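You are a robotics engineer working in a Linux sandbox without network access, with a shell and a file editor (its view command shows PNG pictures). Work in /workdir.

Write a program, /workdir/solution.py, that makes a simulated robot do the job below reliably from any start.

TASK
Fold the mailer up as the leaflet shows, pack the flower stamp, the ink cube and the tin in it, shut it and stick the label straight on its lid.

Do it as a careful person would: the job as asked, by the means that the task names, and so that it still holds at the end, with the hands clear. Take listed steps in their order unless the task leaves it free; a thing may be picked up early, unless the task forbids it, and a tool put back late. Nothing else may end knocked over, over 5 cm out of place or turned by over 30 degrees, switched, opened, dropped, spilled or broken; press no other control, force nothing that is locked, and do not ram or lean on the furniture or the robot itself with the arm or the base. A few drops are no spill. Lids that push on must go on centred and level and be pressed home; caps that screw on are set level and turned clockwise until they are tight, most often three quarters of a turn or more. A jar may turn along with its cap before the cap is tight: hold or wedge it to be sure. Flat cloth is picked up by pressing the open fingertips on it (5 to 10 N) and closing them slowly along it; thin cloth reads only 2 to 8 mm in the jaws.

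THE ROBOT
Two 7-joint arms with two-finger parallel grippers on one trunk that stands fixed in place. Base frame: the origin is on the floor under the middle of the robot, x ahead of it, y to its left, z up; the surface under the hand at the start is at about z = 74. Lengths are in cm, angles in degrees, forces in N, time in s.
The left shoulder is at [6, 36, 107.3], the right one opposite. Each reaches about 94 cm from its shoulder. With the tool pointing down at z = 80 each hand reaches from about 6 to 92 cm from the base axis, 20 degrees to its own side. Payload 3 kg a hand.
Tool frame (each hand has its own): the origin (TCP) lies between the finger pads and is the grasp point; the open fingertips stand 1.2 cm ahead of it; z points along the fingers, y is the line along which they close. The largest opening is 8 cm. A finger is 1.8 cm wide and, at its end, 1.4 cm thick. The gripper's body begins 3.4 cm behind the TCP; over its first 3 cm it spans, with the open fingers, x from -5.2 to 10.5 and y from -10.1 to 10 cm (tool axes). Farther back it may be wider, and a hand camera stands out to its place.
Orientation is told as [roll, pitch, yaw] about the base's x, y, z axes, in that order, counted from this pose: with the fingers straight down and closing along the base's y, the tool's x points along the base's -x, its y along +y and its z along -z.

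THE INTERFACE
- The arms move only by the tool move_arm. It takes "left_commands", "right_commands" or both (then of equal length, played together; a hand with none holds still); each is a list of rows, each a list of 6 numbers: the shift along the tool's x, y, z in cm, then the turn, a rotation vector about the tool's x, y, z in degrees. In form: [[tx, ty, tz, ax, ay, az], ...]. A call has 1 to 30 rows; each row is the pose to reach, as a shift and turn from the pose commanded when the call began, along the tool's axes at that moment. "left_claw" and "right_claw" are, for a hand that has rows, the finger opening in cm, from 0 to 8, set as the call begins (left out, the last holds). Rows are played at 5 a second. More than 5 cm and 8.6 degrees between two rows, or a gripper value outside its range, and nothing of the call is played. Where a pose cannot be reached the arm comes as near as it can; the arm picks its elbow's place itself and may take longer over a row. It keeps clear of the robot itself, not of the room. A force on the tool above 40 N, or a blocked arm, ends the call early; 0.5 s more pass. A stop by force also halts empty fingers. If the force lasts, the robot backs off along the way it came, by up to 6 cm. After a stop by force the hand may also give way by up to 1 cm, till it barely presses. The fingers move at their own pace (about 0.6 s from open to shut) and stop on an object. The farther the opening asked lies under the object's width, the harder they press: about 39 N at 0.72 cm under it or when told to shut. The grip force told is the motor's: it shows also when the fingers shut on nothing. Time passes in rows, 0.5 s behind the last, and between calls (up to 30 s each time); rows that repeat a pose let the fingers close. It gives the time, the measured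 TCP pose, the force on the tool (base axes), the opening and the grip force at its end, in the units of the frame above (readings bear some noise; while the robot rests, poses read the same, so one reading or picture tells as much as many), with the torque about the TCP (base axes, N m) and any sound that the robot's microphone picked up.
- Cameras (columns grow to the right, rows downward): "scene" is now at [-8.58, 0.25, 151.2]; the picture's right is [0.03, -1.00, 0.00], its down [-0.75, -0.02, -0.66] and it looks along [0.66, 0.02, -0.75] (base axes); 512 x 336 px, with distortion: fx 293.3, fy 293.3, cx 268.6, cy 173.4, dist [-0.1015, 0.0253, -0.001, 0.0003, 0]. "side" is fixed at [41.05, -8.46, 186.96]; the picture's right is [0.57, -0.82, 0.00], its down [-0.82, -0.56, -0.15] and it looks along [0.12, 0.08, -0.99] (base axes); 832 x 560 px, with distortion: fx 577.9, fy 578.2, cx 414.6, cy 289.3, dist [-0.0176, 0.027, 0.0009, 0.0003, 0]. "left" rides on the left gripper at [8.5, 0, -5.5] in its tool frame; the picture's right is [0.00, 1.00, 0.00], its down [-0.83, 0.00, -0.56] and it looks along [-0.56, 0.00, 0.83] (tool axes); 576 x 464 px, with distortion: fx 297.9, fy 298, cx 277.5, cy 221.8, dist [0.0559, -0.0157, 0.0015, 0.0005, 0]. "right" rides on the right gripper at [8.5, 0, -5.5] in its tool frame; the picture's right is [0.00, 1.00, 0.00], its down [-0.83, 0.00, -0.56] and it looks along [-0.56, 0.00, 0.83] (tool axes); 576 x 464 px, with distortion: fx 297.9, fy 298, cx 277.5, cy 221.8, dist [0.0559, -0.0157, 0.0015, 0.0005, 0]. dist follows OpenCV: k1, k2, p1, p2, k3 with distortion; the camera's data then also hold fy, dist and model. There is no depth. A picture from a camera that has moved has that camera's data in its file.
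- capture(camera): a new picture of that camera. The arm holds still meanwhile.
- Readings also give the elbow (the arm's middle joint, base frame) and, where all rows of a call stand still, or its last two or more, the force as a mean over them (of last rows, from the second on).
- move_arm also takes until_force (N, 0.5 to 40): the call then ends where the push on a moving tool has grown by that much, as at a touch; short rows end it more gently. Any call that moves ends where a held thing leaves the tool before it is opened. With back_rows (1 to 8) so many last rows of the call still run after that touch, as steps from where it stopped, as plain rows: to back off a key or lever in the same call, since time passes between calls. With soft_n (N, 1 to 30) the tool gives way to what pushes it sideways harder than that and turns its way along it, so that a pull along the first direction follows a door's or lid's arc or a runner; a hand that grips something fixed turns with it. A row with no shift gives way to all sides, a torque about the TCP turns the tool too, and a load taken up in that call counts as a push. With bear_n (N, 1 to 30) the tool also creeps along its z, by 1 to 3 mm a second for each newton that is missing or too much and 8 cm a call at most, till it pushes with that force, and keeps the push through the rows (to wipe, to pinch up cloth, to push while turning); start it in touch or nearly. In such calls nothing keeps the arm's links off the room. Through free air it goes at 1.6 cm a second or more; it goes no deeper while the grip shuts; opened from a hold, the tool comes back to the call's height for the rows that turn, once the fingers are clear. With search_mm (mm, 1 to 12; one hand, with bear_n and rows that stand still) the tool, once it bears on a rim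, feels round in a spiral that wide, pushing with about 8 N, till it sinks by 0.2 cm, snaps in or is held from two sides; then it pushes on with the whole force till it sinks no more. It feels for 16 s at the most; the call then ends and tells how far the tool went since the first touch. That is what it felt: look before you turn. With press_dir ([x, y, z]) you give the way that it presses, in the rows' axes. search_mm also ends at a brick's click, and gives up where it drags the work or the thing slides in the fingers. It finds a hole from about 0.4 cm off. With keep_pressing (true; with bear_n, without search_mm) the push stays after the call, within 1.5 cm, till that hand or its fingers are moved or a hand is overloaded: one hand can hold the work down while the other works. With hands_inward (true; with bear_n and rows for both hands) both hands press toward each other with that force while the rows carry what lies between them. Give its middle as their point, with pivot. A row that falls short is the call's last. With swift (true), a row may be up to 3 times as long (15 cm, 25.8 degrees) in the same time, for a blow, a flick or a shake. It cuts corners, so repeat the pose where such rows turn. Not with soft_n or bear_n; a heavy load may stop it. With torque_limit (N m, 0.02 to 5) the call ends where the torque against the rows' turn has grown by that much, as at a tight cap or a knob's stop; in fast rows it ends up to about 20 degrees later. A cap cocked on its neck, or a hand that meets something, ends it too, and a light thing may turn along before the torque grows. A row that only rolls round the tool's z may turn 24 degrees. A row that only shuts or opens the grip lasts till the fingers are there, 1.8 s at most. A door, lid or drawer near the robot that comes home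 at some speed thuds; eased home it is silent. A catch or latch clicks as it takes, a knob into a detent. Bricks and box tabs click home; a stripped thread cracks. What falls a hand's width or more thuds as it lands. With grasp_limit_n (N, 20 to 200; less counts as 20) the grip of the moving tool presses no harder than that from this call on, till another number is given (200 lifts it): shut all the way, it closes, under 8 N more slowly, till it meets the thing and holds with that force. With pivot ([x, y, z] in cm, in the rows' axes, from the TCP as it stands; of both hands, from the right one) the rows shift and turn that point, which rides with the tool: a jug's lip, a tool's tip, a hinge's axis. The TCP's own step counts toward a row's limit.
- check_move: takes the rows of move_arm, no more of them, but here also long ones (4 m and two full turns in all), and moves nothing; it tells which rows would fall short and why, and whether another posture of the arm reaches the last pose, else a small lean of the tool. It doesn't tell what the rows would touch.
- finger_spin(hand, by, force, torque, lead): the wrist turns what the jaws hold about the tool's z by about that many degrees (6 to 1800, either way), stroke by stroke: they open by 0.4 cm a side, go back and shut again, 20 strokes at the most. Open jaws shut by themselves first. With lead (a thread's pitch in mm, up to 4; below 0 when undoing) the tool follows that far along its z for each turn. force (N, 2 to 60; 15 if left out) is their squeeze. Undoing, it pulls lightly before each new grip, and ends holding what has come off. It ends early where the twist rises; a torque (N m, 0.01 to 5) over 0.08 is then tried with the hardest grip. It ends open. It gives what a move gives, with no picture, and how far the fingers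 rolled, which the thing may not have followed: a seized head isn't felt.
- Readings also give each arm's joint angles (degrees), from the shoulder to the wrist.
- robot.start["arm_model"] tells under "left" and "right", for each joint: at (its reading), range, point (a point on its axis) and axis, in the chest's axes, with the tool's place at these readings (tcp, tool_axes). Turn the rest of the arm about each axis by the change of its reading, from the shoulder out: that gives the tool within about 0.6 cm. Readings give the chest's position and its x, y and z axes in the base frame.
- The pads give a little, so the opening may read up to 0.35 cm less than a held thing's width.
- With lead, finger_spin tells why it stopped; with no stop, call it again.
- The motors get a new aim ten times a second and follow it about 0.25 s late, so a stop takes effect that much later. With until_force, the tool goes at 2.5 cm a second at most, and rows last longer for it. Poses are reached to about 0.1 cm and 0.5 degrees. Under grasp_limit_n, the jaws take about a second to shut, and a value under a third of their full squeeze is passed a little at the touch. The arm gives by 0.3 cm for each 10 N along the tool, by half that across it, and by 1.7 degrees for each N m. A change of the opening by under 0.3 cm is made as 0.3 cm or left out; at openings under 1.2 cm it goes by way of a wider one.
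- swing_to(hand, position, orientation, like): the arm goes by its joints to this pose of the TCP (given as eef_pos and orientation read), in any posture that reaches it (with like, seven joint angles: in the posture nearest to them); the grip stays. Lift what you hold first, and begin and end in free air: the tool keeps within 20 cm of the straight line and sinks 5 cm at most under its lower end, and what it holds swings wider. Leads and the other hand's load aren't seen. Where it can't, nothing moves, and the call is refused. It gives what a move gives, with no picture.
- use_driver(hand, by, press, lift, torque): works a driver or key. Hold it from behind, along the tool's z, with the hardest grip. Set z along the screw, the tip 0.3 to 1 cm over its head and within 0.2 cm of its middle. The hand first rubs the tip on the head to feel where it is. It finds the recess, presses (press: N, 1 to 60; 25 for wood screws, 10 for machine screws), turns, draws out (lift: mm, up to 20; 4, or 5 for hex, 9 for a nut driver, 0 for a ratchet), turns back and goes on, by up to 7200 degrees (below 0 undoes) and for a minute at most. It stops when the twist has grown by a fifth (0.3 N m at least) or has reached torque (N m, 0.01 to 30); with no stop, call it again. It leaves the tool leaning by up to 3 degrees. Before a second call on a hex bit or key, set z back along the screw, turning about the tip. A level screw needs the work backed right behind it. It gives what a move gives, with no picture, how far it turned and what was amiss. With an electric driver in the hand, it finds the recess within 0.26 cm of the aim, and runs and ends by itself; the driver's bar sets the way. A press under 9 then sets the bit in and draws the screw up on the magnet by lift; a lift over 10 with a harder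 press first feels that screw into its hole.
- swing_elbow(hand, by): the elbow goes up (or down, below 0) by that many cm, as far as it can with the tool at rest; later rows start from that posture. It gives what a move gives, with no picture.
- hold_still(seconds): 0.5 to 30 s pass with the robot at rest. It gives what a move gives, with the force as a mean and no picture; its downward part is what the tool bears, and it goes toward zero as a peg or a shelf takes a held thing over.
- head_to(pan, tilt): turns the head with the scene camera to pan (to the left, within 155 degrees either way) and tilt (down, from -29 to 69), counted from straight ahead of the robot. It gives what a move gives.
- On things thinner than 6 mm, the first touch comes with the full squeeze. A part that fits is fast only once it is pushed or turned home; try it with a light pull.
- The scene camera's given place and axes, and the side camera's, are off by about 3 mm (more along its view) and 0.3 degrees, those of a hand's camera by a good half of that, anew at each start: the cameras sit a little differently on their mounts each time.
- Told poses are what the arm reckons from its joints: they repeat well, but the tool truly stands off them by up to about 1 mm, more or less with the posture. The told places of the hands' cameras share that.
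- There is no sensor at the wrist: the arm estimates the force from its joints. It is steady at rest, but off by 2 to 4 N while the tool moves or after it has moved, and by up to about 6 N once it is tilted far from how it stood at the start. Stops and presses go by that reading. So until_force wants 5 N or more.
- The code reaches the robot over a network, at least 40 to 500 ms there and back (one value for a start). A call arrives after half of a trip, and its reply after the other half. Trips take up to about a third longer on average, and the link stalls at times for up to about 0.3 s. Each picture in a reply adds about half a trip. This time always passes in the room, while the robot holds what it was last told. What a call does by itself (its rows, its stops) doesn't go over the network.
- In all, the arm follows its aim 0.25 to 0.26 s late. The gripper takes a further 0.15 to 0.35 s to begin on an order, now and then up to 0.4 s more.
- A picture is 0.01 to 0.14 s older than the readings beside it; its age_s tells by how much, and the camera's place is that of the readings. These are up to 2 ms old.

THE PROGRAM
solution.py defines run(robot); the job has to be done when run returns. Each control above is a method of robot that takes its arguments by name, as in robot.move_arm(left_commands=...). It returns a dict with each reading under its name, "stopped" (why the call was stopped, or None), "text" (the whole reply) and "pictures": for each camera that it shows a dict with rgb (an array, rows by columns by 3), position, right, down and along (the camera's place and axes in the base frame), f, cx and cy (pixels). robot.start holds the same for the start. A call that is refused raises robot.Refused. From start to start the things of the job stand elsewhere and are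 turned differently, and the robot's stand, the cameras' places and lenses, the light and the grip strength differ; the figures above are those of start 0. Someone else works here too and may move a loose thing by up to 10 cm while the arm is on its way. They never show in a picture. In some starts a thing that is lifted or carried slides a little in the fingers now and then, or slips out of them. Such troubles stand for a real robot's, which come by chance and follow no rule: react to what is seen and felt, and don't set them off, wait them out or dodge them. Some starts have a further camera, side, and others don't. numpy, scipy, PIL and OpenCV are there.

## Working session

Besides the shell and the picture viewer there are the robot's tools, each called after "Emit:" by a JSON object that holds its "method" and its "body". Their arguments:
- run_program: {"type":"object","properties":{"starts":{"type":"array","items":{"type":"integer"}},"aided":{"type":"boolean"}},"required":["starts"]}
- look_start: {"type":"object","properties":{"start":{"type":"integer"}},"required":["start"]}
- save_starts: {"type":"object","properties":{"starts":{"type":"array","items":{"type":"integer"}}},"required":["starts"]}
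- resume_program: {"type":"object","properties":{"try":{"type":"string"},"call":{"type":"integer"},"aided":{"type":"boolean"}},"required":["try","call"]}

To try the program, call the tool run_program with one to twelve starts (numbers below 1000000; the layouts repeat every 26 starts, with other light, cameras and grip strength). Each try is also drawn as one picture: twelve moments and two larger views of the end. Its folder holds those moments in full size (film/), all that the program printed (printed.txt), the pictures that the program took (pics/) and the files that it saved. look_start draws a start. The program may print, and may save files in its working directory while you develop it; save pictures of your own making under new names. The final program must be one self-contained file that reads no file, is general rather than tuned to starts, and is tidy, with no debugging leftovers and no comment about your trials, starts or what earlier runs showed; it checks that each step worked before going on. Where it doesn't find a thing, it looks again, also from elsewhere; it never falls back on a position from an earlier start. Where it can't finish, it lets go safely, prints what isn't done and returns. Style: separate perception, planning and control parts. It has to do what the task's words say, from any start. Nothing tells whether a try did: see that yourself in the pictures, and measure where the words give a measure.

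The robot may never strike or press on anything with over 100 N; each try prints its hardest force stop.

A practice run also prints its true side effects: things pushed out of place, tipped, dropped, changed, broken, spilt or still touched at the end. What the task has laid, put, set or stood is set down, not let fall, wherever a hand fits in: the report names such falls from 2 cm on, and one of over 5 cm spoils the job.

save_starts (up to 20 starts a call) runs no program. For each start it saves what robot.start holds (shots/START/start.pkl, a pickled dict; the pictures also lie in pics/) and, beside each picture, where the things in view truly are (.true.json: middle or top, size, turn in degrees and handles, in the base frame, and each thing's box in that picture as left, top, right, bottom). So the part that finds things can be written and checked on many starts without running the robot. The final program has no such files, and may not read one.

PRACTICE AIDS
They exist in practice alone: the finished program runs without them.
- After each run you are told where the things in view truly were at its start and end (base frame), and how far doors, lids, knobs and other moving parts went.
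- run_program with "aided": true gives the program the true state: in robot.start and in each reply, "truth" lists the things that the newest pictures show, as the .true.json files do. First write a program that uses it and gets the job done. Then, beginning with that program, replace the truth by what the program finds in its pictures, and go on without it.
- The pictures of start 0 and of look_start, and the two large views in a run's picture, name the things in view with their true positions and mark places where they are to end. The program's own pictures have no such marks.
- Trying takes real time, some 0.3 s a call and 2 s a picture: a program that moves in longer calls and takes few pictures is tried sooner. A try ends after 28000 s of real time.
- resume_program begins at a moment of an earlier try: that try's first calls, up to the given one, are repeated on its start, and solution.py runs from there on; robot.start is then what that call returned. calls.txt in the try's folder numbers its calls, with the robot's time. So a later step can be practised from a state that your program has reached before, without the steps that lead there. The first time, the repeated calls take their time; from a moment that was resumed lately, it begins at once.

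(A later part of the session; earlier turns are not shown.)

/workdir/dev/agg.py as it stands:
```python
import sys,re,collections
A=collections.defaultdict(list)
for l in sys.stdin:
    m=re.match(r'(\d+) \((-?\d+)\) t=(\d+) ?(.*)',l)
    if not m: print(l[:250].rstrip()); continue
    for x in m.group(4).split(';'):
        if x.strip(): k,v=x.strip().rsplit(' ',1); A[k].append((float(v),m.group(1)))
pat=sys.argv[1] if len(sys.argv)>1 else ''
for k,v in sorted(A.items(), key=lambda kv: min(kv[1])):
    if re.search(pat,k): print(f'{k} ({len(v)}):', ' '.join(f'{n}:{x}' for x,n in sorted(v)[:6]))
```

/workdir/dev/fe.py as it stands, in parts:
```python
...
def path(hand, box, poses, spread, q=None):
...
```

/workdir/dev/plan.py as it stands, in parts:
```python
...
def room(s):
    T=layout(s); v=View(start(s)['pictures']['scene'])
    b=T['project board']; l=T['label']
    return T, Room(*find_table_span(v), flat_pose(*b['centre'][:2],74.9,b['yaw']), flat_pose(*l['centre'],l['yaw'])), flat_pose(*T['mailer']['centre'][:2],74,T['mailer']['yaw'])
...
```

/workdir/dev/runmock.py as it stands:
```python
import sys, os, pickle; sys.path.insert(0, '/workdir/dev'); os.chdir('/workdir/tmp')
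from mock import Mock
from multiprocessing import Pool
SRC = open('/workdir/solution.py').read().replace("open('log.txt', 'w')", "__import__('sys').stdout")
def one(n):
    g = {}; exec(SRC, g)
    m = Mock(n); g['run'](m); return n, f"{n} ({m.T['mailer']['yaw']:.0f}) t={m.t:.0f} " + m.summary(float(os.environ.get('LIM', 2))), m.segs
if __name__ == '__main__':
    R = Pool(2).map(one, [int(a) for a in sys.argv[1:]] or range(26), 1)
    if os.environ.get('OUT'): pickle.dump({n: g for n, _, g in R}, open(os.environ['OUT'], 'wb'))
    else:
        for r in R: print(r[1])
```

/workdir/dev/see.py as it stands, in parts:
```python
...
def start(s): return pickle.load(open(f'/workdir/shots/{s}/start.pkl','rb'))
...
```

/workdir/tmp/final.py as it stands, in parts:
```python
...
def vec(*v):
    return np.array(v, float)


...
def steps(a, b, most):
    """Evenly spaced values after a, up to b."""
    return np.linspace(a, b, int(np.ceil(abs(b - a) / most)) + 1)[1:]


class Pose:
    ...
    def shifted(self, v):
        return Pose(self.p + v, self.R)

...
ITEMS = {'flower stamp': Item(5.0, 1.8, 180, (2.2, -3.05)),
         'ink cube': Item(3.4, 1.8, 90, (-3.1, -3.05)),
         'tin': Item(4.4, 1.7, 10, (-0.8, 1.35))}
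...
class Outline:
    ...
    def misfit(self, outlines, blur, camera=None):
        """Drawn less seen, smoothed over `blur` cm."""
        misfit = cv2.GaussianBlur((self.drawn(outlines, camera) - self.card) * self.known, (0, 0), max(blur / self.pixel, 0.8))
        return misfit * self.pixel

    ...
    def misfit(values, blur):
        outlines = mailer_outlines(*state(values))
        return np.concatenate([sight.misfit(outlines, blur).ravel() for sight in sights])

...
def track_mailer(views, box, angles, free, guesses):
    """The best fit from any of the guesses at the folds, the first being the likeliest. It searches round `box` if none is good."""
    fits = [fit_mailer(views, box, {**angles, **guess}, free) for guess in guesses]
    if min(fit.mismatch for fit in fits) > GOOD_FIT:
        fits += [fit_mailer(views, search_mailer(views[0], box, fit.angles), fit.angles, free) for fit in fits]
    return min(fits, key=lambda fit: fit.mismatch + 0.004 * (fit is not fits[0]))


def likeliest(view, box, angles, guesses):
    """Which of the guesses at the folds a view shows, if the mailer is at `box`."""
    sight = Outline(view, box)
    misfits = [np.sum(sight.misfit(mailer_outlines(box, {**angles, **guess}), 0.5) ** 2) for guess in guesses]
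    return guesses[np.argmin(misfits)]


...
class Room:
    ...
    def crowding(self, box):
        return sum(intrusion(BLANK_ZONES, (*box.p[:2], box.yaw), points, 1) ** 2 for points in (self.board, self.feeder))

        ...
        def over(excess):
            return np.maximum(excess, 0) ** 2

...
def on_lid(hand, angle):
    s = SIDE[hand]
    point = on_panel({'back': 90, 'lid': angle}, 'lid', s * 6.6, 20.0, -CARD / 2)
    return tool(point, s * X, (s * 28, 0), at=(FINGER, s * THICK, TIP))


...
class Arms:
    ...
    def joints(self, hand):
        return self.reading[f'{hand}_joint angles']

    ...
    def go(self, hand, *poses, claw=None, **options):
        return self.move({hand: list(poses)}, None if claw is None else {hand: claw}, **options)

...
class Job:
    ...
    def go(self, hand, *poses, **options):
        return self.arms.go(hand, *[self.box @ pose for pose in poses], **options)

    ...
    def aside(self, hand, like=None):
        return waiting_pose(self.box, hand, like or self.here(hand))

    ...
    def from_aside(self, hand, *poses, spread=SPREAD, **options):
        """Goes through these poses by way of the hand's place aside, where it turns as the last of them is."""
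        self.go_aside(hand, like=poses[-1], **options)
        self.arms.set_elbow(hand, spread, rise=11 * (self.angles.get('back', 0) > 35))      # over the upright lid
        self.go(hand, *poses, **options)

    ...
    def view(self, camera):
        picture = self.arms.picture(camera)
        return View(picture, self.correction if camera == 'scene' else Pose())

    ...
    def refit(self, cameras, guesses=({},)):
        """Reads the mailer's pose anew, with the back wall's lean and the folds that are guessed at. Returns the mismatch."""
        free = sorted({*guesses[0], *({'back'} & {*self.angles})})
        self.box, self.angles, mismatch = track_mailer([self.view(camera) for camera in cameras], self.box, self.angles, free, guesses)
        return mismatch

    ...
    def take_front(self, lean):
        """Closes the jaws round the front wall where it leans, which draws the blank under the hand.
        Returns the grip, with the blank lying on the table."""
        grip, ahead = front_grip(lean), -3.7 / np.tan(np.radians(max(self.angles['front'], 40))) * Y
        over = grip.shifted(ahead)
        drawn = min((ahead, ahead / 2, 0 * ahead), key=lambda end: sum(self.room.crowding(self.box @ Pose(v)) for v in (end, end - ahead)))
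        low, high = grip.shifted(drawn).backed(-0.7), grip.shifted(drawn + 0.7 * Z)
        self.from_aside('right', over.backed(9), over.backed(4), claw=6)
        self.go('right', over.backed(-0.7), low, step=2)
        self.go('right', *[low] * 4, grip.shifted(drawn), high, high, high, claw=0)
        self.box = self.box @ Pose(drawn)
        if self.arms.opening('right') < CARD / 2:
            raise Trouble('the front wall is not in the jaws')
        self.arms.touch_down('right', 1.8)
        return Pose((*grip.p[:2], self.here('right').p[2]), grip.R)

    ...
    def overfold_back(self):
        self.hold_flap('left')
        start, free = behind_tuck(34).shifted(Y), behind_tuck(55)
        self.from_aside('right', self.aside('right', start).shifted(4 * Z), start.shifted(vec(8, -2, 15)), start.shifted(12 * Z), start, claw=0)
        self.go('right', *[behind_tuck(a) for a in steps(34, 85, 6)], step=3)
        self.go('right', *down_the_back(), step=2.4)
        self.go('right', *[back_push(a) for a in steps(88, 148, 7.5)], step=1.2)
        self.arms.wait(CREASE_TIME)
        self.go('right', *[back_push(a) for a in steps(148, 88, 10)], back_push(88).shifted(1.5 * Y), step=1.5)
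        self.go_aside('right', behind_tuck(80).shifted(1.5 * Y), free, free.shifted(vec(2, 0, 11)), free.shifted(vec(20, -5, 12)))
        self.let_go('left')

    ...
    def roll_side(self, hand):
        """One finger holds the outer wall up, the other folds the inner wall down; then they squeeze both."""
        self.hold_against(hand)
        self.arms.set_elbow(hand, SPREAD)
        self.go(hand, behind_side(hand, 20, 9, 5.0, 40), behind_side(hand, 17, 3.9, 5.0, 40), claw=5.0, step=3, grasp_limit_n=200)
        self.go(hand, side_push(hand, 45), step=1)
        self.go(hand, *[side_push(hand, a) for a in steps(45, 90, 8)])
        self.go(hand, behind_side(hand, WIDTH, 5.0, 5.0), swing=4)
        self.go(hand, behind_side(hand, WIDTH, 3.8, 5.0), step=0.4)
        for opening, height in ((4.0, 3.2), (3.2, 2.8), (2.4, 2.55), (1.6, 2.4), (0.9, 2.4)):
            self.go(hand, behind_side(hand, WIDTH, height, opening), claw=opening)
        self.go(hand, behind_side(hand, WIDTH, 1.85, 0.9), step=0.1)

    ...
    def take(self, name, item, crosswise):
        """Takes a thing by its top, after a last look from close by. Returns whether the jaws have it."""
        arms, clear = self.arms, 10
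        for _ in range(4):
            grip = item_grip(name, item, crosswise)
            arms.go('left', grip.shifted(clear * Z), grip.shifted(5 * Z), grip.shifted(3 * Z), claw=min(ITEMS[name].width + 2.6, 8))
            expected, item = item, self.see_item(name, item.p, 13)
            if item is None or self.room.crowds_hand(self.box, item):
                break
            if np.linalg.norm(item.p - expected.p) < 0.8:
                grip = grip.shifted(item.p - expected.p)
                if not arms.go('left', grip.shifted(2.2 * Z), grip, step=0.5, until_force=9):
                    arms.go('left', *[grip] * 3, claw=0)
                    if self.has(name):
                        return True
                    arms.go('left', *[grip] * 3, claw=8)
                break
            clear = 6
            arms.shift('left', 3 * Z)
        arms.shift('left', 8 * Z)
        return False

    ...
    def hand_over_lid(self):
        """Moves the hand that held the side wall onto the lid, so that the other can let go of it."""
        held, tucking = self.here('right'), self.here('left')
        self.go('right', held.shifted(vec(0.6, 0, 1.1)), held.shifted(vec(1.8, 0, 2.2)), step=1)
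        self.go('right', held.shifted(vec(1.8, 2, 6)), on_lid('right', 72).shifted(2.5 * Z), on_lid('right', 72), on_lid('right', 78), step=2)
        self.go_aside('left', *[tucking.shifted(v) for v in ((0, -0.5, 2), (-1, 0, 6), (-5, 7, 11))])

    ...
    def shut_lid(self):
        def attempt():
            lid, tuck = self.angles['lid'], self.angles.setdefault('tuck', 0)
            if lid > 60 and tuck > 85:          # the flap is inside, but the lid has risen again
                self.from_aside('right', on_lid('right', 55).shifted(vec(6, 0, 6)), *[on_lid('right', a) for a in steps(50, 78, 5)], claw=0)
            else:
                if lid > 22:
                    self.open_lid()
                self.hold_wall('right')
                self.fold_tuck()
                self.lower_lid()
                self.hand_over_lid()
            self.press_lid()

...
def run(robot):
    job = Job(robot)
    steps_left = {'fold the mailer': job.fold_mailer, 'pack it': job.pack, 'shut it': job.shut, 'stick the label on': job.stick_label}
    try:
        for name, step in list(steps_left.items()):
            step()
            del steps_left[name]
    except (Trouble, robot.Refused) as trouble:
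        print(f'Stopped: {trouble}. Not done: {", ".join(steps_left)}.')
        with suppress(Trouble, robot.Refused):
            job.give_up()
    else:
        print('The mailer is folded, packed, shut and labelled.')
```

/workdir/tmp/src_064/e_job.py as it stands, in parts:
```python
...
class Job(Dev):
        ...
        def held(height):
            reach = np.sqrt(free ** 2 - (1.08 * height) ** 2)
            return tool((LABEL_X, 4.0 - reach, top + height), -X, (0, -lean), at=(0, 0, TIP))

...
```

```bash
cd /workdir; cat src/c_ctrl.py; cat src/bc_plan.py
```

```text
# ---------------------------------------------------------------------------
# Control: the arms
# ---------------------------------------------------------------------------

class Arms:
    """Both arms, moved through poses given in the base frame."""

    def __init__(self, robot):
        self.robot = robot
        self.reading = robot.start
        self.calls = 0  #DEV
        self.clicks = 0
        self.adrift = set()     # hands whose aim was read under load, and is to be read anew in free air
        self.pressing = {}      # hand -> the force with which it holds the work down
        self.aim = {hand: self.pose(hand) for hand in OUTWARD}
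        self.limbs = {hand: Limb(robot.start, hand) for hand in OUTWARD}

    def pose(self, hand):
        R = Rotation.from_euler('xyz', self.reading[f'{hand}_orientation'], degrees=True).as_matrix()
        return Pose(self.reading[f'{hand}_eef_pos'], R @ TOOL_DOWN)

    def opening(self, hand):
        return self.reading[f'{hand}_gripper_width']

    def joints(self, hand):
        return self.reading[f'{hand}_joint angles']

    def gripping(self, hand):
        return self.reading[f'{hand}_finger_force'] > 10

    def force(self, hand):
        return np.array(self.reading[f'{hand}_wrist_force'])

    def move(self, ways, claws=None, step=4.5, swing=8.0, loaded=False, **options):
        """Plays hand -> list of poses, the n-th poses of both hands reached together. Ends early, and returns why,
        at a touch that was asked for ('touch', or 'knock' if it was hard) or, `loaded`, where the load is 'lost'."""
        count = max(len(way) for way in ways.values())
        goals = [{hand: way[min(k, len(way) - 1)] for hand, way in ways.items()} for k in range(count)]
        rows, jolts = self._rows(goals, step, swing), 0
        for hand in ways:
            self.pressing.pop(hand, None)
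        while rows:
            if getattr(self, 'hook', 0) and len(rows) > self.chunk and not options: self._play(rows[:self.chunk], claws or {}, options); self.hook(list(ways)[0]); rows = rows[self.chunk:]; continue  #DEV
            done, stop = self._play(rows[:30], claws or {}, options)
            getattr(self, 'hook', 0) and self.hook(list(ways)[0])  #DEV
            if stop in ('jolt', 'knock'):       # an overload ends the other hand's push as well
                for hand, force in list(self.pressing.items()):
                    self.hold_down(hand, force)
            if stop in ('touch', 'knock') or (stop == 'lost' and loaded):
                return stop
            jolts += stop is not None
            if stop == 'short' or jolts > 2:
                raise Trouble('a move was cut short')
            rows = self._rows(rows[done:], min(step, 2.5), swing) if stop else rows[done:]
        return None

    def _rows(self, goals, step, swing):
        rows, now = [], dict(self.aim)
        for goal in goals:
            n = max(rows_needed(now[hand], goal[hand], hand, step, swing) for hand in goal)
            rows += [{hand: between(now[hand], goal[hand], (i + 1) / n, hand) for hand in goal} for i in range(n)]
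            now.update(goal)
        return rows

    def _play(self, rows, claws, options):
        """One call. Returns how many rows are done, and what stopped it, if anything."""
        call = dict(options)
        for hand in rows[0]:
            shifts = [self.aim[hand].inverse() @ row[hand] for row in rows]
            call[f'{hand}_commands'] = [[*map(float, s.p), *map(float, Rotation.from_matrix(s.R).as_rotvec(degrees=True))]
                                        for s in shifts]
            if hand in claws:
                call[f'{hand}_claw'] = float(claws[hand])
        self.reading = self.robot.move_arm(**call)
        self.calls += 1  #DEV
        text, stopped = self.reading['text'], self.reading['stopped']
        extra = [l for l in text.split('\n') if not l.startswith(('t:', 'left_', 'right_', 'chest', 'head pan', 'left joints allow', 'right joints allow', 'stops so far', 'hardest press')) and 'as was asked' not in l]  #DEV
        extra += [l for l in text.split('\n') if l not in extra and any(w in l.lower() for w in ('click', 'sound', 'hear', 'thud'))]  #DEV
        if extra: print('   >>', self.reading['t'], f'c{self.calls}', [e.replace('the force on the tool passed its limit at', '').replace('(the readings are from after the stop)', '').replace('the commanded pose is now the measured one', '')[:170] for e in extra])  #DEV
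        self.clicks += sum(line.count('click') for line in text.splitlines() if line.startswith('heard'))
        short = 'out of reach' in text
        for hand in rows[0]:
            far = np.linalg.norm(rows[-1][hand].p - self.aim[hand].p) > 2
            self.aim[hand] = rows[-1][hand]
            if stopped or short or 'bear_n' in options:
                self.aim[hand] = self.pose(hand)
                self.adrift.add(hand)
            elif hand in self.adrift and far and np.linalg.norm(self.force(hand)) < 6:
                self.aim[hand] = self.pose(hand)
                self.adrift.remove(hand)
            e = self.aim[hand].inverse() @ self.pose(hand); a = np.degrees(Rotation.from_matrix(e.R).magnitude())  #DEV
            if (np.linalg.norm(e.p) > 0.3 or a > 1.5) and np.linalg.norm(self.force(hand)) < 6 and hand not in self.adrift: print(f'   off {hand[0]} c{self.calls}', self.pose(hand).p - self.aim[hand].p, f'{a:.1f}', np.int32(self.reading[hand + '_joint angles']))  #DEV
        if short or not stopped:
            return len(rows), 'short' if short else None
        row = re.search(r'stopped in row (\d+)', text)
        done = min(int(row.group(1)) if row else len(rows), len(rows)) - 1
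        if 'left the tool' in text:
            return done, 'lost'
        if 'until_force' in options:
            return done, 'knock' if 'passed its limit' in text else 'touch'
        return done, 'jolt'

    def go(self, hand, *poses, claw=None, **options):
        return self.move({hand: list(poses)}, None if claw is None else {hand: claw}, **options)

    def shift(self, hand, v, **options):
        return self.go(hand, self.aim[hand].shifted(v), **options)

    def grip(self, hand, opening, **options):
        self.go(hand, self.aim[hand], claw=opening, **options)

    def swing(self, hand, pose, like):
        """Goes to a pose in free air, in the posture nearest to these joint angles. Returns whether it could."""
        angles = Rotation.from_matrix(pose.R @ TOOL_DOWN).as_euler('xyz', degrees=True)
        try:
            self.reading = self.robot.swing_to(hand=hand, position=pose.p.tolist(), orientation=angles.tolist(),
                                               like=[float(angle) for angle in like])
        except self.robot.Refused:
            print('   refused', traceback.format_exc().split('\n')[-2], hand, np.int32(self.joints(hand)), np.int32(like), self.aim[hand].p, pose.p)  #DEV
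            return False
        self.calls += 1  #DEV
        type(self.robot).__name__ == 'Mock' or print('   swung', self.reading['t'], hand[0], self.reading['stopped'], np.int32(like), np.int32(self.reading[hand + '_joint angles']))  #DEV
        self.aim[hand] = self.pose(hand)
        return not self.reading['stopped']

    def travel(self, hand, pose, like):
        """Swings to a pose. If no way there is found, tries again with the hand upright, and at last goes there by rows."""
        for stop in (righted(self.aim[hand], 1).shifted(6 * Z), righted(pose, 1).shifted(6 * Z)):
            if self.swing(hand, pose, like):
                return
            with suppress(Trouble):
                self.go(hand, stop)
        if not self.swing(hand, pose, like):
            self.go(hand, pose)

    def picture(self, camera):
        reply = self.robot.capture(camera=camera)
        self.calls += 1; self.shot = reply  #DEV
        return reply['pictures'][camera]

    def turn_head(self, pan, tilt):
        self.reading = self.robot.head_to(pan=pan, tilt=tilt)
        self.calls += 1  #DEV

    def wait(self, seconds):
        self.reading = self.robot.hold_still(seconds=seconds)
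        self.calls += 1  #DEV

    def set_elbow(self, hand, spread, rise=0.0):
        """In free air, gives an arm the posture to begin a step from. Left to itself, the elbow drifts. Spread far out,
        it keeps the wrist bent and away from the other arm. If the hand has to swing round for it, it first rises that far."""
        if type(self.robot).__name__ == 'Mock': spread = self.robot.segment(hand, spread)  #DEV
        limb, now = self.limbs[hand], self.joints(hand)
        joints = limb.posture(self.aim[hand], spread)
        (_, height, _), (_, height_now, spread_now) = limb.forward(joints), limb.forward(now)
        change = abs(joints - now)
        if change.max() < 10:
            return
        if min(spread, spread_now) > 12 and change[[2, 4]].max() < 90:
            self.reading = self.robot.swing_elbow(hand=hand, by=float(height - height_now))
            self.calls += 1; type(self.robot).__name__ == 'Mock' or print('   elbow', hand[0], f"{spread_now:.0f} {spread} {limb.forward(self.reading[hand + '_joint angles'])[2]:.0f}", self.pose(hand).p - self.aim[hand].p)  #DEV
        else:
            if rise:
                self.shift(hand, rise * Z)
            self.swing(hand, self.aim[hand], limb.posture(self.aim[hand], spread))

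    def touch_down(self, hand, depth=1.4):
        """From a centimetre over a surface, lowers the hand ever more slowly. Returns whether it touched."""
        over, drops = self.aim[hand], [0.3, 0.5, 0.65, *np.arange(0.75, depth, 0.04)]
        for _ in range(3):
            stop = self.go(hand, *[over.shifted(-drop * Z) for drop in drops], until_force=5)
            if stop != 'knock':
                return stop is not None
            self.go(hand, over)     # the hand has given way, so its height tells nothing
        raise Trouble(f'the {hand} hand could not touch down gently')

    def bear(self, hand, force, rows, **options):
        """Pushes straight down with that force for so many rows."""
        down = [float(v) for v in self.aim[hand].R.T @ -Z]
        self.go(hand, *[self.aim[hand]] * rows, bear_n=force, press_dir=down, **options)

    def hold_down(self, hand, force):
        self.aim[hand] = self.pose(hand)
        self.bear(hand, force, 4, keep_pressing=True)
        self.pressing[hand] = force

    def press_down(self, hand, force):
        """Lowers the fingertips onto what lies a centimetre under them and leaves them pressing."""
        if not self.touch_down(hand, 1.8):
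            raise Trouble(f'the {hand} hand felt nothing under it')
        self.hold_down(hand, force)

    def lift_off(self, hand):
        self.shift(hand, 3 * Z)
        self.aim[hand] = self.pose(hand)


# ---------------------------------------------------------------------------
# Planning: where the work is done
# ---------------------------------------------------------------------------

BOARD_SHIFT = 3.8           # little enough to leave the board in its place
WORK_YAW = -90.0            # the front wall faces the robot
# Zones (x from, to, y from, to) in the blank's frame that the card or the hands need. The hands pass over
# the low board, but not over the feeder. The left half is folded at one place, the rest at a second.
BLANK_ZONES = [(-21.5, 21.5, -6, 6), (-14, 14, -12, 22), (-8, 8, 22, 29.5)]
FIRST_LOW_ZONES = BLANK_ZONES + [(-25.3, -21, -2, 6)]
FIRST_HIGH_ZONES = BLANK_ZONES + [(0, 23, -14, 10), (20, 28.3, -1.5, 3)]
SECOND_LOW_ZONES = [(-11, 22, -12, 12)]
SECOND_HIGH_ZONES = [(0, 26, -14, -4), (0, 34, -4, 2.5), (0, 32, 2.5, 12), (0, 19, 12, 16)]
PICKING_ZONES = [(-24.2, 0, -5, 17), (-19.6, 0, -16, 0)]      # a hand that picks here would touch the box
PACKING_ZONES = [(-14, 15, -7, 8)]


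def footprint(pose, size):
    ticks = np.linspace(-0.5, 0.5, 9)
    return (pose @ [(size[0] * a, size[1] * b, 0) for a in ticks for b in ticks])[:, :2]


def on_table(stand):
    return flat_pose(stand[0], stand[1], TABLE, stand[2])


def intrusion(zones, stands, points, margin=1.5):
    """For each stand (x, y, yaw) of the blank, how deep the points come into its zones."""
    stands = np.asarray(stands, float)
    dx, dy = (points[:, k] - stands[..., k, None] for k in (0, 1))
    cos, sin = np.cos(np.radians(stands[..., 2:])), np.sin(np.radians(stands[..., 2:]))
    x, y = cos * dx + sin * dy, cos * dy - sin * dx
    depths = [np.minimum(np.minimum(x - x0, x1 - x), np.minimum(y - y0, y1 - y)).max(axis=-1) for x0, x1, y0, y1 in zones]
    return np.maximum(np.max(depths, axis=0) + margin, 0)


class Room:
    """What stands round the mailer."""

    def __init__(self, edge, leaflet, board, label):
        self.edge, self.leaflet = edge, leaflet
        self.set_board(board)
        self.feeder = footprint(label @ Pose((0, FEEDER_BEHIND - 1, 0)), np.add(FEEDER_SIZE, (0, 2)))

    def set_board(self, board):
        self.board, self.items = footprint(board, BOARD_SIZE), footprint(board, (0, 17))

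    def make_room(self, box):
        """The shift of the board, if one is needed, that frees the blank at `box` and leaves most room for the work."""
        def cramped(shift):
            board = self.board + shift[:2]
            overlap = intrusion(BLANK_ZONES, (*box.p[:2], box.yaw), board, margin=0.3)
            return 20 * overlap + self.rated_places(board)[0][1] + 1.5 * shift.any() + max(self.edge - board[:, 0].min(), 0)

        return min([np.zeros(3)] + [turn(Z, a) @ Y * BOARD_SHIFT for a in range(-60, 61, 20)], key=cramped)

    def crowding(self, box):
        return sum(intrusion(BLANK_ZONES, (*box.p[:2], box.yaw), points, 1) ** 2 for points in (self.board, self.feeder))

    def places(self):
        return [place for place, _ in self.rated_places(self.board)]

    def rated_places(self, board):
        """The two places that leave the hands most room within their reach, each with how cramped it is."""
        grids = np.meshgrid(np.arange(38, 54, 0.5), np.arange(-20, 20, 0.5), (0, -6, -12))
        x, y, skew = (grid.ravel() for grid in grids)
        stands = np.column_stack([x, y, WORK_YAW + skew])

        def over(excess):
            return np.maximum(excess, 0) ** 2

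        first = (intrusion(FIRST_LOW_ZONES, stands, board) ** 2 + intrusion(FIRST_HIGH_ZONES, stands, self.feeder) ** 2
                 + 3 * over(41.5 + 0.6 * np.maximum(abs(y) - 8, 0) - x) + 3 * over(x - 49.5 + 0.6 * np.maximum(abs(y + 4) - 7, 0))
                 + 2 * over(self.edge + 7 - x) + over(x + 33 - self.leaflet) + 0.02 * (x - 46) ** 2 + 0.01 * (y + 3) ** 2 + 0.25 * abs(skew))
        second = (intrusion(SECOND_LOW_ZONES, stands, board) ** 2 + intrusion(SECOND_HIGH_ZONES, stands, self.feeder) ** 2
                  + 1.5 * over(34 - np.hypot(x - 11.5, abs(y) - 15)) + 3 * over(40 - x) + 3 * over(x - 50) + 2 * over(abs(y - 4) - 12.5)
                  + 2 * over(self.edge + 7.5 - x) + 0.03 * (x - 47) ** 2 + 0.01 * (y - 1) ** 2 + 0.4 * abs(skew))
        self.costs = first.min(), second.min()  #DEV
        return [(on_table(stands[cost.argmin()]), cost.min()) for cost in (first, second)]

    def crowds_hand(self, box, thing):
        """Whether a hand that picks this thing up would touch the box, which could be slid away from it."""
        point = thing.p[None, :2]
        cramped = intrusion(PICKING_ZONES, (*box.p[:2], box.yaw), point, margin=0) > 0.5
        return cramped and not self.packing_place(box, point).near(box, 1.5, 4)

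    def packing_place(self, box, things):
        """The place near `box` that leaves the hand room to pick things up at these points."""
        stands = np.array([(box.p[0] + dx, box.p[1] + dy, box.yaw) for dx in range(-4, 5) for dy in range(-14, 1)])
        x, y = stands[:, :2].T
        cost = (intrusion(PICKING_ZONES, stands, things, 1) ** 2 + 3 * intrusion(PACKING_ZONES, stands, self.feeder) ** 2
                + 3 * np.maximum(max(self.edge + 7, 44) - x, 0) ** 2 + 0.005 * ((x - box.p[0]) ** 2 + (y - box.p[1]) ** 2))
        return on_table(stands[cost.argmin()])

    def way(self, start, goal):
        """Poses by which the blank is drawn from start to goal without sweeping anything along."""
        a, b = vec(*start.p[:2], wrapped(start.yaw, goal.yaw)), vec(*goal.p[:2], goal.yaw)
        shifts = np.arange(-12, 12.1, 2)
        stops = np.array([(a + b) / 2 + (dx, dy, share * (b - a)[2])
                          for dx in shifts for dy in shifts for share in (-0.5, -0.25, 0, 0.25, 0.5)])[:, None]
        shares = np.linspace(0.125, 1, 8)[:, None]
        ways = np.concatenate([a + (stops - a) * shares, stops + (b - stops) * shares], axis=1)
        leaflet = np.column_stack([np.full(21, self.leaflet), np.linspace(-30, 30, 21)])
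        cost = sum(intrusion(BLANK_ZONES, ways, points) ** 2 for points in (self.board, self.feeder, leaflet)).sum(axis=1)
        cost += (np.maximum(max(self.edge + 7, 40) - ways[..., 0], 0) ** 2).sum(axis=1)
        cost += 0.01 * (((stops[:, 0] - (a + b) / 2) * (1, 1, 0.2)) ** 2).sum(axis=1)
        self.costs += (cost.min(),)  #DEV
        return [on_table(stand) for stand in ways[cost.argmin()]]


# ---------------------------------------------------------------------------
# Planning: the arms' postures
# ---------------------------------------------------------------------------

class Limb:
    """One arm's joints, as the robot tells them at the start."""

    def __init__(self, start, hand):
        self.hand, self.model = hand, start['arm_model'][hand]
        self.chest = Pose(start['chest position'], np.transpose(start['chest axes']))
        self.low, self.high = np.transpose(self.model['range'])

    def forward(self, joints):
        """The tool's pose, the elbow's height, and its spread: the degrees by which it is swung outward from its highest place."""
        model, link, points = self.model, self.chest, []
        for point, axis, angle in zip(np.array(model['point']), model['axis'], np.subtract(joints, model['at'])):
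            points.append(link @ point)
            link = link @ Pose().turned(point, axis, angle)
        elbow, along = points[3] - points[0], unit(points[4] - points[0])
        across = unit(np.cross(Z, along))
        spread = OUTWARD[self.hand] * heading((elbow @ np.cross(along, across), elbow @ across))
        return link @ Pose(model['tcp'], np.transpose(model['tool_axes'])), points[3][2], spread

    def solve(self, pose, like, wishes):
        """The joint angles, searched from `like`, that reach a pose and make wishes(joints, spread) small. Also the misfit left."""
        def misfit(change):
            reached, _, spread = self.forward(like + change)
            return [*reached.p - pose.p, *30 * (reached.R - pose.R).ravel(), *wishes(like + change, spread)]

        like = np.clip(like, self.low + 2, self.high - 2)
        fit = least_squares(misfit, np.zeros(7), bounds=(self.low + 1 - like, self.high - 1 - like), max_nfev=30)
        return like + fit.x, np.linalg.norm(fit.fun)

    def posture(self, pose, spread):
        """The joint angles that reach a pose with the fingers about down, at that spread and with the wrist unwound."""
        sign = OUTWARD[self.hand]
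        toward = -sign * heading(pose.p[:2] - SHOULDER[self.hand])
        roll = toward + sign * lean_and_yaw(pose.R, self.hand)[1] + spread / 2
        twist = 85 * np.sign(spread)
        plain = (toward - twist, abs(spread), twist, 140, -spread, 50, roll)
        return self.solve(pose, plain, lambda _, its_spread: [0.1 * (its_spread - spread)])[0]

    def easiest(self, pose, like):
        """The joint angles for a pose, and their strain: how far they are from `like`, and how near to their ends,
        to a stretched arm, to one so folded that the wrist meets the upper arm, or to one that lies across the chest."""
        def strains(joints, _):
            folded = 184 + 23 * min(np.sin(np.radians(joints[4])), 0)
            margins = np.array([*joints - self.low, *self.high - joints, joints[3] - 30, folded - joints[3], 2 * (72 - joints[0])])
            return [*0.04 * np.maximum(20 - margins, 0), *0.004 * (joints - like)]

        return self.solve(pose, like, strains)
```

```bash
cd /workdir; python3 - <<'E'
import sys; sys.path.insert(0,'dev'); from sub import sub
sub('bb_see','''    """The best fit from any of the guesses at the folds, the first being the likeliest. It searches round `box` if none is good."""''',
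'''    """The best fit from any of the guesses at the folds, the first being the likeliest.
    It searches round `box` if none is good."""''')
sub('bc_plan','''                 + 2 * over(self.edge + 7 - x) + over(x + 33 - self.leaflet) + 0.02 * (x - 46) ** 2 + 0.01 * (y + 3) ** 2 + 0.25 * abs(skew))''',
'''                 + 2 * over(self.edge + 7 - x) + over(x + 33 - self.leaflet)
                 + 0.02 * (x - 46) ** 2 + 0.01 * (y + 3) ** 2 + 0.25 * abs(skew))''')
sub('bc_plan','''                  + 1.5 * over(34 - np.hypot(x - 11.5, abs(y) - 15)) + 3 * over(40 - x) + 3 * over(x - 50) + 2 * over(abs(y - 4) - 12.5)
                  + 2 * over(self.edge + 7.5 - x) + 0.03 * (x - 47) ** 2 + 0.01 * (y - 1) ** 2 + 0.4 * abs(skew))''',
'''                  + 1.5 * over(34 - np.hypot(x - 11.5, abs(y) - 15)) + 3 * over(40 - x) + 3 * over(x - 50)
                  + 2 * over(abs(y - 4) - 12.5) + 2 * over(self.edge + 7.5 - x)
                  + 0.03 * (x - 47) ** 2 + 0.01 * (y - 1) ** 2 + 0.4 * abs(skew))''')
sub('bc_plan','''"""The tool's pose, the elbow's height, and its spread: the degrees by which it is swung outward from its highest place."""''',
'''"""The tool's pose, the elbow's height, and its spread: by how much it is swung outward from its highest place."""''')
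sub('bc_plan','''"""The joint angles, searched from `like`, that reach a pose and make wishes(joints, spread) small. Also the misfit left."""''',
'''"""The joint angles, searched from `like`, that reach a pose and make wishes(joints, spread) small, and their misfit."""''')
sub('bc_plan','''            margins = np.array([*joints - self.low, *self.high - joints, joints[3] - 30, folded - joints[3], 2 * (72 - joints[0])])''',
'''            margins = np.array([*joints - self.low, *self.high - joints,
                                joints[3] - 30, folded - joints[3], 2 * (72 - joints[0])])''')
sub('e_job','''        self.box, self.angles, mismatch = track_mailer([self.view(camera) for camera in cameras], self.box, self.angles, free, guesses)''',
'''        views = [self.view(camera) for camera in cameras]
        self.box, self.angles, mismatch = track_mailer(views, self.box, self.angles, free, guesses)''')
sub('e_job','''        drawn = min((ahead, ahead / 2, 0 * ahead), key=lambda end: sum(self.room.crowding(self.box @ Pose(v)) for v in (end, end - ahead)))''',
'''        drawn = min((ahead, ahead / 2, 0 * ahead),
                    key=lambda end: sum(self.room.crowding(self.box @ Pose(v)) for v in (end, end - ahead)))''')
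sub('e_job','''        self.from_aside('right', self.aside('right', start).shifted(4 * Z), start.shifted(vec(8, -2, 15)), start.shifted(12 * Z), start, claw=0)''',
'''        over_lid = self.aside('right', start).shifted(4 * Z), start.shifted(vec(8, -2, 15)), start.shifted(12 * Z)
        self.from_aside('right', *over_lid, start, claw=0)''')
sub('e_job','''        arms, clear = self.arms, 10
''','''        arms, clear, opening = self.arms, 10, min(ITEMS[name].width + 2.6, 8)
''')
sub('e_job','''claw=min(ITEMS[name].width + 2.6, 8))''','''claw=opening)''')
sub('e_job','''        self.go('right', held.shifted(vec(1.8, 2, 6)), on_lid('right', 72).shifted(2.5 * Z), on_lid('right', 72), on_lid('right', 78), step=2)''',
'''        over = on_lid('right', 72)
        self.go('right', held.shifted(vec(1.8, 2, 6)), over.shifted(2.5 * Z), over, on_lid('right', 78), step=2)''')
sub('e_job','''                self.from_aside('right', on_lid('right', 55).shifted(vec(6, 0, 6)), *[on_lid('right', a) for a in steps(50, 78, 5)], claw=0)''',
'''                way = [on_lid('right', angle) for angle in steps(50, 78, 5)]
                self.from_aside('right', on_lid('right', 55).shifted(vec(6, 0, 6)), *way, claw=0)''')
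sub('z_final','''    steps_left = {'fold the mailer': job.fold_mailer, 'pack it': job.pack, 'shut it': job.shut, 'stick the label on': job.stick_label}''',
'''    steps_left = {'fold the mailer': job.fold_mailer, 'pack it': job.pack, 'shut it': job.shut,
                  'stick the label on': job.stick_label}''')
E
./final tmp/final.py; awk 'length>130 {print FILENAME":"FNR": "$0}' tmp/final.py; ./build all; OMP_NUM_THREADS=1 LIM=0.6 timeout 500 python3 dev/runmock.py 1 3 | python3 dev/agg.py | tail -20; mkdir -p tmp/src_077; cp src/* tmp/src_077/
```

```text
pinched:r.feeder (1): 1:-0.3
to pinch:r.feeder (1): 1:0.1
placed:r.FOLD (1): 3:0.5
placed:l.board (1): 3:0.5
down:r.FOLD (1): 3:0.6
```

Emit:
{"method": "run_program", "body": {"starts": [183,184,185,186,189,191,192,193,196,197,199,200], "aided": true}}

```text
start 183: the program ran to its end; ended at 989 s after 431 calls; force stops 0; side effects: none; picture: runs/077_start183/film.png
truly, at the start (base frame, cm): mailer middle [60.8, -3.3, 74.1], turned -19.0 degrees; flower stamp middle [55.2, 48.7, 75.8], turned 38.0 degrees; mailer inside top [60.9, -2.9, 74.2], turned -19.0 degrees; ink cube middle [59.9, 41.8, 75.8], turned 28.0 degrees; tin middle [64.6, 35.0, 75.7], turned 34.0 degrees; label middle [59.7, -28.0, 81.5], turned -90.0 degrees; mailer front wall middle [57.9, -11.7, 74.1], turned to 0.0 degrees (shut 90.0, open 0.0); mailer left front ear middle [47.6, -8.1, 74.1], turned to -0.0 degrees (shut 90.0, open 0.0); mailer right front ear middle [68.3, -15.1, 74.1], turned to -0.0 degrees (shut 90.0, open 0.0); label feeder middle [64.0, -28.0, 77.7], turned -90.0 degrees; mailer left outer wall middle [49.7, 0.5, 74.1], turned to -0.0 degrees (shut 90.0, open 0.0); project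 board middle [59.9, 41.8, 74.4], turned 34.0 degrees; mailer left wall top middle [46.6, 1.5, 74.1], turned to 0.0 degrees (shut 90.0, open 0.0); mailer right outer wall middle [71.9, -7.0, 74.1], turned to -0.0 degrees (shut 90.0, open 0.0); mailer back wall middle [63.7, 5.2, 74.1], turned to -0.0 degrees (shut 90.0, open 0.0); mailer left inner wall middle [43.5, 2.6, 74.1], turned to 0.0 degrees (shut 90.0, open 0.0)
truly, at the end (base frame, cm): mailer middle [47.8, 11.0, 74.1], turned -88.0 degrees; flower stamp middle [45.3, 8.7, 75.1], turned 93.0 degrees; mailer inside top [48.2, 11.0, 74.2], turned -88.0 degrees; ink cube middle [45.1, 14.2, 75.1], turned 92.0 degrees; tin middle [49.6, 11.8, 75.0], turned 78.0 degrees; label middle [48.3, 9.1, 80.2], turned -87.0 degrees; mailer lid middle [47.8, 11.0, 80.1], turned to 91.5 degrees (shut 90.0, open 0.0); mailer right wall top middle [48.2, 2.7, 80.3], turned to 88.3 degrees (shut 90.0, open 0.0); mailer right lid wing middle [48.1, 3.6, 77.8], turned to 98.8 degrees (shut 90.0, open 0.0); mailer back wall middle [53.6, 11.3, 77.2], turned to 90.6 degrees (shut 90.0, open 0.0); mailer left wall top middle [47.4, 19.4, 80.3], turned to 85.7 degrees (shut 90.0, open 0.0); mailer right inner wall middle [48.1, 2.9, 77.3], turned to 91.1 degrees (shut 90.0, open 0.0); mailer right outer wall middle [48.2, 2.4, 77.2], turned to 89.6 degrees (shut 90.0, open 0.0); mailer right back ear middle [51.4, 2.8, 77.0], turned to 89.5 degrees (shut 90.0, open 0.0); mailer tuck flap middle [42.1, 10.8, 77.1], turned to 88.1 degrees (shut 90.0, open 0.0); mailer front wall middle [41.9, 10.8, 77.2], turned to 89.7 degrees (shut 90.0, open 0.0)
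truly, parts that move: mailer front wall turns from 90 (shut) to 0 (open) degrees: 0 at the start, 0 to 146.1 on the way, 89.7 at the end; mailer left front ear turns from 90 (shut) to 0 (open) degrees: -0 at the start, -10.8 to 153.3 on the way, 89.5 at the end; mailer right front ear turns from 90 (shut) to 0 (open) degrees: -0 at the start, -10.8 to 159.4 on the way, 89.5 at the end; mailer left outer wall turns from 90 (shut) to 0 (open) degrees: -0 at the start, -0.5 to 90.6 on the way, 89.6 at the end; mailer left wall top turns from 90 (shut) to 0 (open) degrees: 0 at the start, -3.4 to 89.2 on the way, 85.7 at the end; mailer right outer wall turns from 90 (shut) to 0 (open) degrees: -0 at the start, -2.5 to 90.5 on the way, 89.6 at the end; mailer back wall turns from 90 (shut) to 0 (open) degrees: -0 at the start, -0 to 144.5 on the way, 90.6 at the end; mailer left inner wall turns from 90 (shut) to 0 (open) degrees: 0 at the start, 0 to 134.4 on the way, 93.5 at the end

start 184: the program ran to its end; ended at 897 s after 397 calls; force stops 0; side effects: none; picture: runs/077_start184/film.png
truly, at the start (base frame, cm): mailer middle [51.3, 3.3, 74.1], turned -80.0 degrees; flower stamp middle [45.3, 31.3, 75.8], turned 120.0 degrees; mailer inside top [51.7, 3.4, 74.2], turned -80.0 degrees; ink cube middle [52.7, 35.0, 75.8], turned 110.0 degrees; tin middle [60.1, 38.7, 75.7], turned 116.0 degrees; label middle [61.3, -33.6, 81.5], turned -73.0 degrees; project board middle [52.7, 35.0, 74.4], turned 116.0 degrees; mailer right wall top middle [53.8, -11.5, 74.1], turned to 0.0 degrees (shut 90.0, open 0.0); mailer right inner wall middle [54.4, -14.7, 74.1], turned to 0.0 degrees (shut 90.0, open 0.0); mailer right outer wall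 middle [53.3, -8.2, 74.1], turned to -0.0 degrees (shut 90.0, open 0.0); mailer right back ear middle [61.8, -6.0, 74.1], turned to 0.0 degrees (shut 90.0, open 0.0); mailer left inner wall middle [48.2, 21.4, 74.1], turned to 0.0 degrees (shut 90.0, open 0.0); mailer right front ear middle [44.5, -8.9, 74.1], turned to -0.0 degrees (shut 90.0, open 0.0); mailer left wall top middle [48.8, 18.1, 74.1], turned to 0.0 degrees (shut 90.0, open 0.0); mailer right lid wing middle [70.7, -3.6, 74.1], turned to 0.0 degrees (shut 90.0, open 0.0); mailer back wall middle [60.1, 4.8, 74.1], turned to -0.0 degrees (shut 90.0, open 0.0)
truly, at the end (base frame, cm): mailer middle [47.2, 4.5, 74.1], turned -86.0 degrees; flower stamp middle [44.9, 2.3, 75.1], turned 94.0 degrees; mailer inside top [47.6, 4.5, 74.2], turned -86.0 degrees; ink cube middle [44.7, 7.5, 75.1], turned -176.0 degrees; tin middle [49.1, 5.6, 75.0], turned 160.0 degrees; label middle [47.5, 2.6, 80.2], turned -87.0 degrees; mailer lid middle [47.3, 4.5, 80.1], turned to 91.5 degrees (shut 90.0, open 0.0); mailer right wall top middle [47.7, -3.8, 80.3], turned to 87.9 degrees (shut 90.0, open 0.0); mailer right lid wing middle [47.7, -2.9, 77.8], turned to 99.0 degrees (shut 90.0, open 0.0); mailer back wall middle [53.0, 4.9, 77.2], turned to 90.6 degrees (shut 90.0, open 0.0); mailer left wall top middle [46.7, 12.9, 80.3], turned to 87.2 degrees (shut 90.0, open 0.0); mailer right inner wall middle [47.7, -3.6, 77.3], turned to 91.4 degrees (shut 90.0, open 0.0); mailer right outer wall middle [47.7, -4.1, 77.2], turned to 89.6 degrees (shut 90.0, open 0.0); mailer tuck flap middle [41.6, 4.2, 77.1], turned to 88.1 degrees (shut 90.0, open 0.0); mailer front wall middle [41.3, 4.1, 77.2], turned to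 89.5 degrees (shut 90.0, open 0.0); mailer left lid wing middle [46.7, 11.9, 77.8], turned to 99.4 degrees (shut 90.0, open 0.0)
truly, parts that move: mailer right wall top turns from 90 (shut) to 0 (open) degrees: 0 at the start, -3.4 to 89.6 on the way, 87.9 at the end; mailer right inner wall turns from 90 (shut) to 0 (open) degrees: 0 at the start, 0 to 143.1 on the way, 91.4 at the end; mailer right outer wall turns from 90 (shut) to 0 (open) degrees: -0 at the start, -4.8 to 90.5 on the way, 89.6 at the end; mailer right back ear turns from 90 (shut) to 0 (open) degrees: 0 at the start, -8.7 to 159.7 on the way, 89.5 at the end; mailer left inner wall turns from 90 (shut) to 0 (open) degrees: 0 at the start, 0 to 133.3 on the way, 92 at the end; mailer right front ear turns from 90 (shut) to 0 (open) degrees: -0 at the start, -12.9 to 161.2 on the way, 89.5 at the end; mailer left wall top turns from 90 (shut) to 0 (open) degrees: 0 at the start, -3.4 to 90.2 on the way, 87.2 at the end; mailer right lid wing turns from 90 (shut) to 0 (open) degrees: 0 at the start, -1.2 to 169 on the way, 99 at the end

start 185: the program ran to its end; ended at 955 s after 416 calls; force stops 0; side effects: none; picture: runs/077_start185/film.png
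truly, at the start (base frame, cm): mailer middle [59.7, -8.3, 74.1], turned -177.0 degrees; flower stamp middle [48.1, 26.5, 75.8], turned 51.0 degrees; mailer inside top [59.7, -8.7, 74.2], turned -177.0 degrees; ink cube middle [54.2, 20.8, 75.8], turned 41.0 degrees; tin middle [60.3, 15.2, 75.7], turned 47.0 degrees; label middle [59.7, -48.0, 81.5], turned -90.0 degrees; project board middle [54.2, 20.8, 74.4], turned 47.0 degrees; mailer lid middle [60.5, -26.0, 74.1], turned to 0.0 degrees (shut 90.0, open 0.0); mailer left lid wing middle [70.6, -25.7, 74.1], turned to 0.0 degrees (shut 90.0, open 0.0); mailer back wall middle [60.1, -17.2, 74.1], turned to -0.0 degrees (shut 90.0, open 0.0); mailer left back ear middle [71.0, -16.6, 74.1], turned to 0.0 degrees (shut 90.0, open 0.0); mailer tuck flap middle [60.9, -34.6, 74.1], turned to -0.0 degrees (shut 90.0, open 0.0); mailer right lid wing middle [50.4, -26.7, 74.1], turned to 0.0 degrees (shut 90.0, open 0.0); mailer right back ear middle [49.2, -17.6, 74.1], turned to 0.0 degrees (shut 90.0, open 0.0); mailer left outer wall middle [71.4, -7.7, 74.1], turned to -0.0 degrees (shut 90.0, open 0.0); mailer left wall top middle [74.7, -7.6, 74.1], turned to 0.0 degrees (shut 90.0, open 0.0)
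truly, at the end (base frame, cm): mailer middle [46.1, -1.8, 74.1], turned -89.0 degrees; flower stamp middle [43.3, -3.9, 75.1], turned 90.0 degrees; mailer inside top [46.5, -1.7, 74.2], turned -89.0 degrees; ink cube middle [43.3, 1.6, 75.1], turned 91.0 degrees; tin middle [47.5, -0.9, 75.0], turned 89.0 degrees; label middle [46.3, -3.8, 80.2], turned -89.0 degrees; mailer lid middle [46.1, -1.8, 80.1], turned to 91.5 degrees (shut 90.0, open 0.0); mailer right wall top middle [46.2, -10.1, 80.3], turned to 83.8 degrees (shut 90.0, open 0.0); mailer right lid wing middle [46.2, -9.1, 77.8], turned to 98.8 degrees (shut 90.0, open 0.0); mailer back wall middle [51.9, -1.7, 77.2], turned to 90.6 degrees (shut 90.0, open 0.0); mailer left wall top middle [46.0, 6.6, 80.3], turned to 85.5 degrees (shut 90.0, open 0.0); mailer right inner wall middle [46.2, -9.8, 77.3], turned to 95.5 degrees (shut 90.0, open 0.0); mailer right outer wall middle [46.2, -10.4, 77.2], turned to 89.6 degrees (shut 90.0, open 0.0); mailer right back ear middle [49.4, -10.1, 77.0], turned to 89.5 degrees (shut 90.0, open 0.0); mailer tuck flap middle [40.4, -1.8, 77.1], turned to 88.1 degrees (shut 90.0, open 0.0); mailer front wall middle [40.2, -1.8, 77.2], turned to 89.6 degrees (shut 90.0, open 0.0)
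truly, parts that move: mailer lid turns from 90 (shut) to 0 (open) degrees: 0 at the start, -5.4 to 91.5 on the way, 91.5 at the end; mailer left lid wing turns from 90 (shut) to 0 (open) degrees: 0 at the start, 0 to 168.8 on the way, 98.5 at the end; mailer back wall turns from 90 (shut) to 0 (open) degrees: -0 at the start, -0 to 145.7 on the way, 90.6 at the end; mailer left back ear turns from 90 (shut) to 0 (open) degrees: 0 at the start, -10.7 to 150.4 on the way, 89.5 at the end; mailer tuck flap turns from 90 (shut) to 0 (open) degrees: -0 at the start, -0 to 113.7 on the way, 88.1 at the end; mailer right lid wing turns from 90 (shut) to 0 (open) degrees: 0 at the start, -0.8 to 169.4 on the way, 98.8 at the end; mailer right back ear turns from 90 (shut) to 0 (open) degrees: 0 at the start, -10.7 to 155.7 on the way, 89.5 at the end; mailer left outer wall turns from 90 (shut) to 0 (open) degrees: -0 at the start, -1.9 to 90.5 on the way, 89.6 at the end

start 186: the program ran to its end; ended at 908 s after 414 calls; force stops 1, the hardest at 40 N; side effects: none; picture: runs/077_start186/film.png
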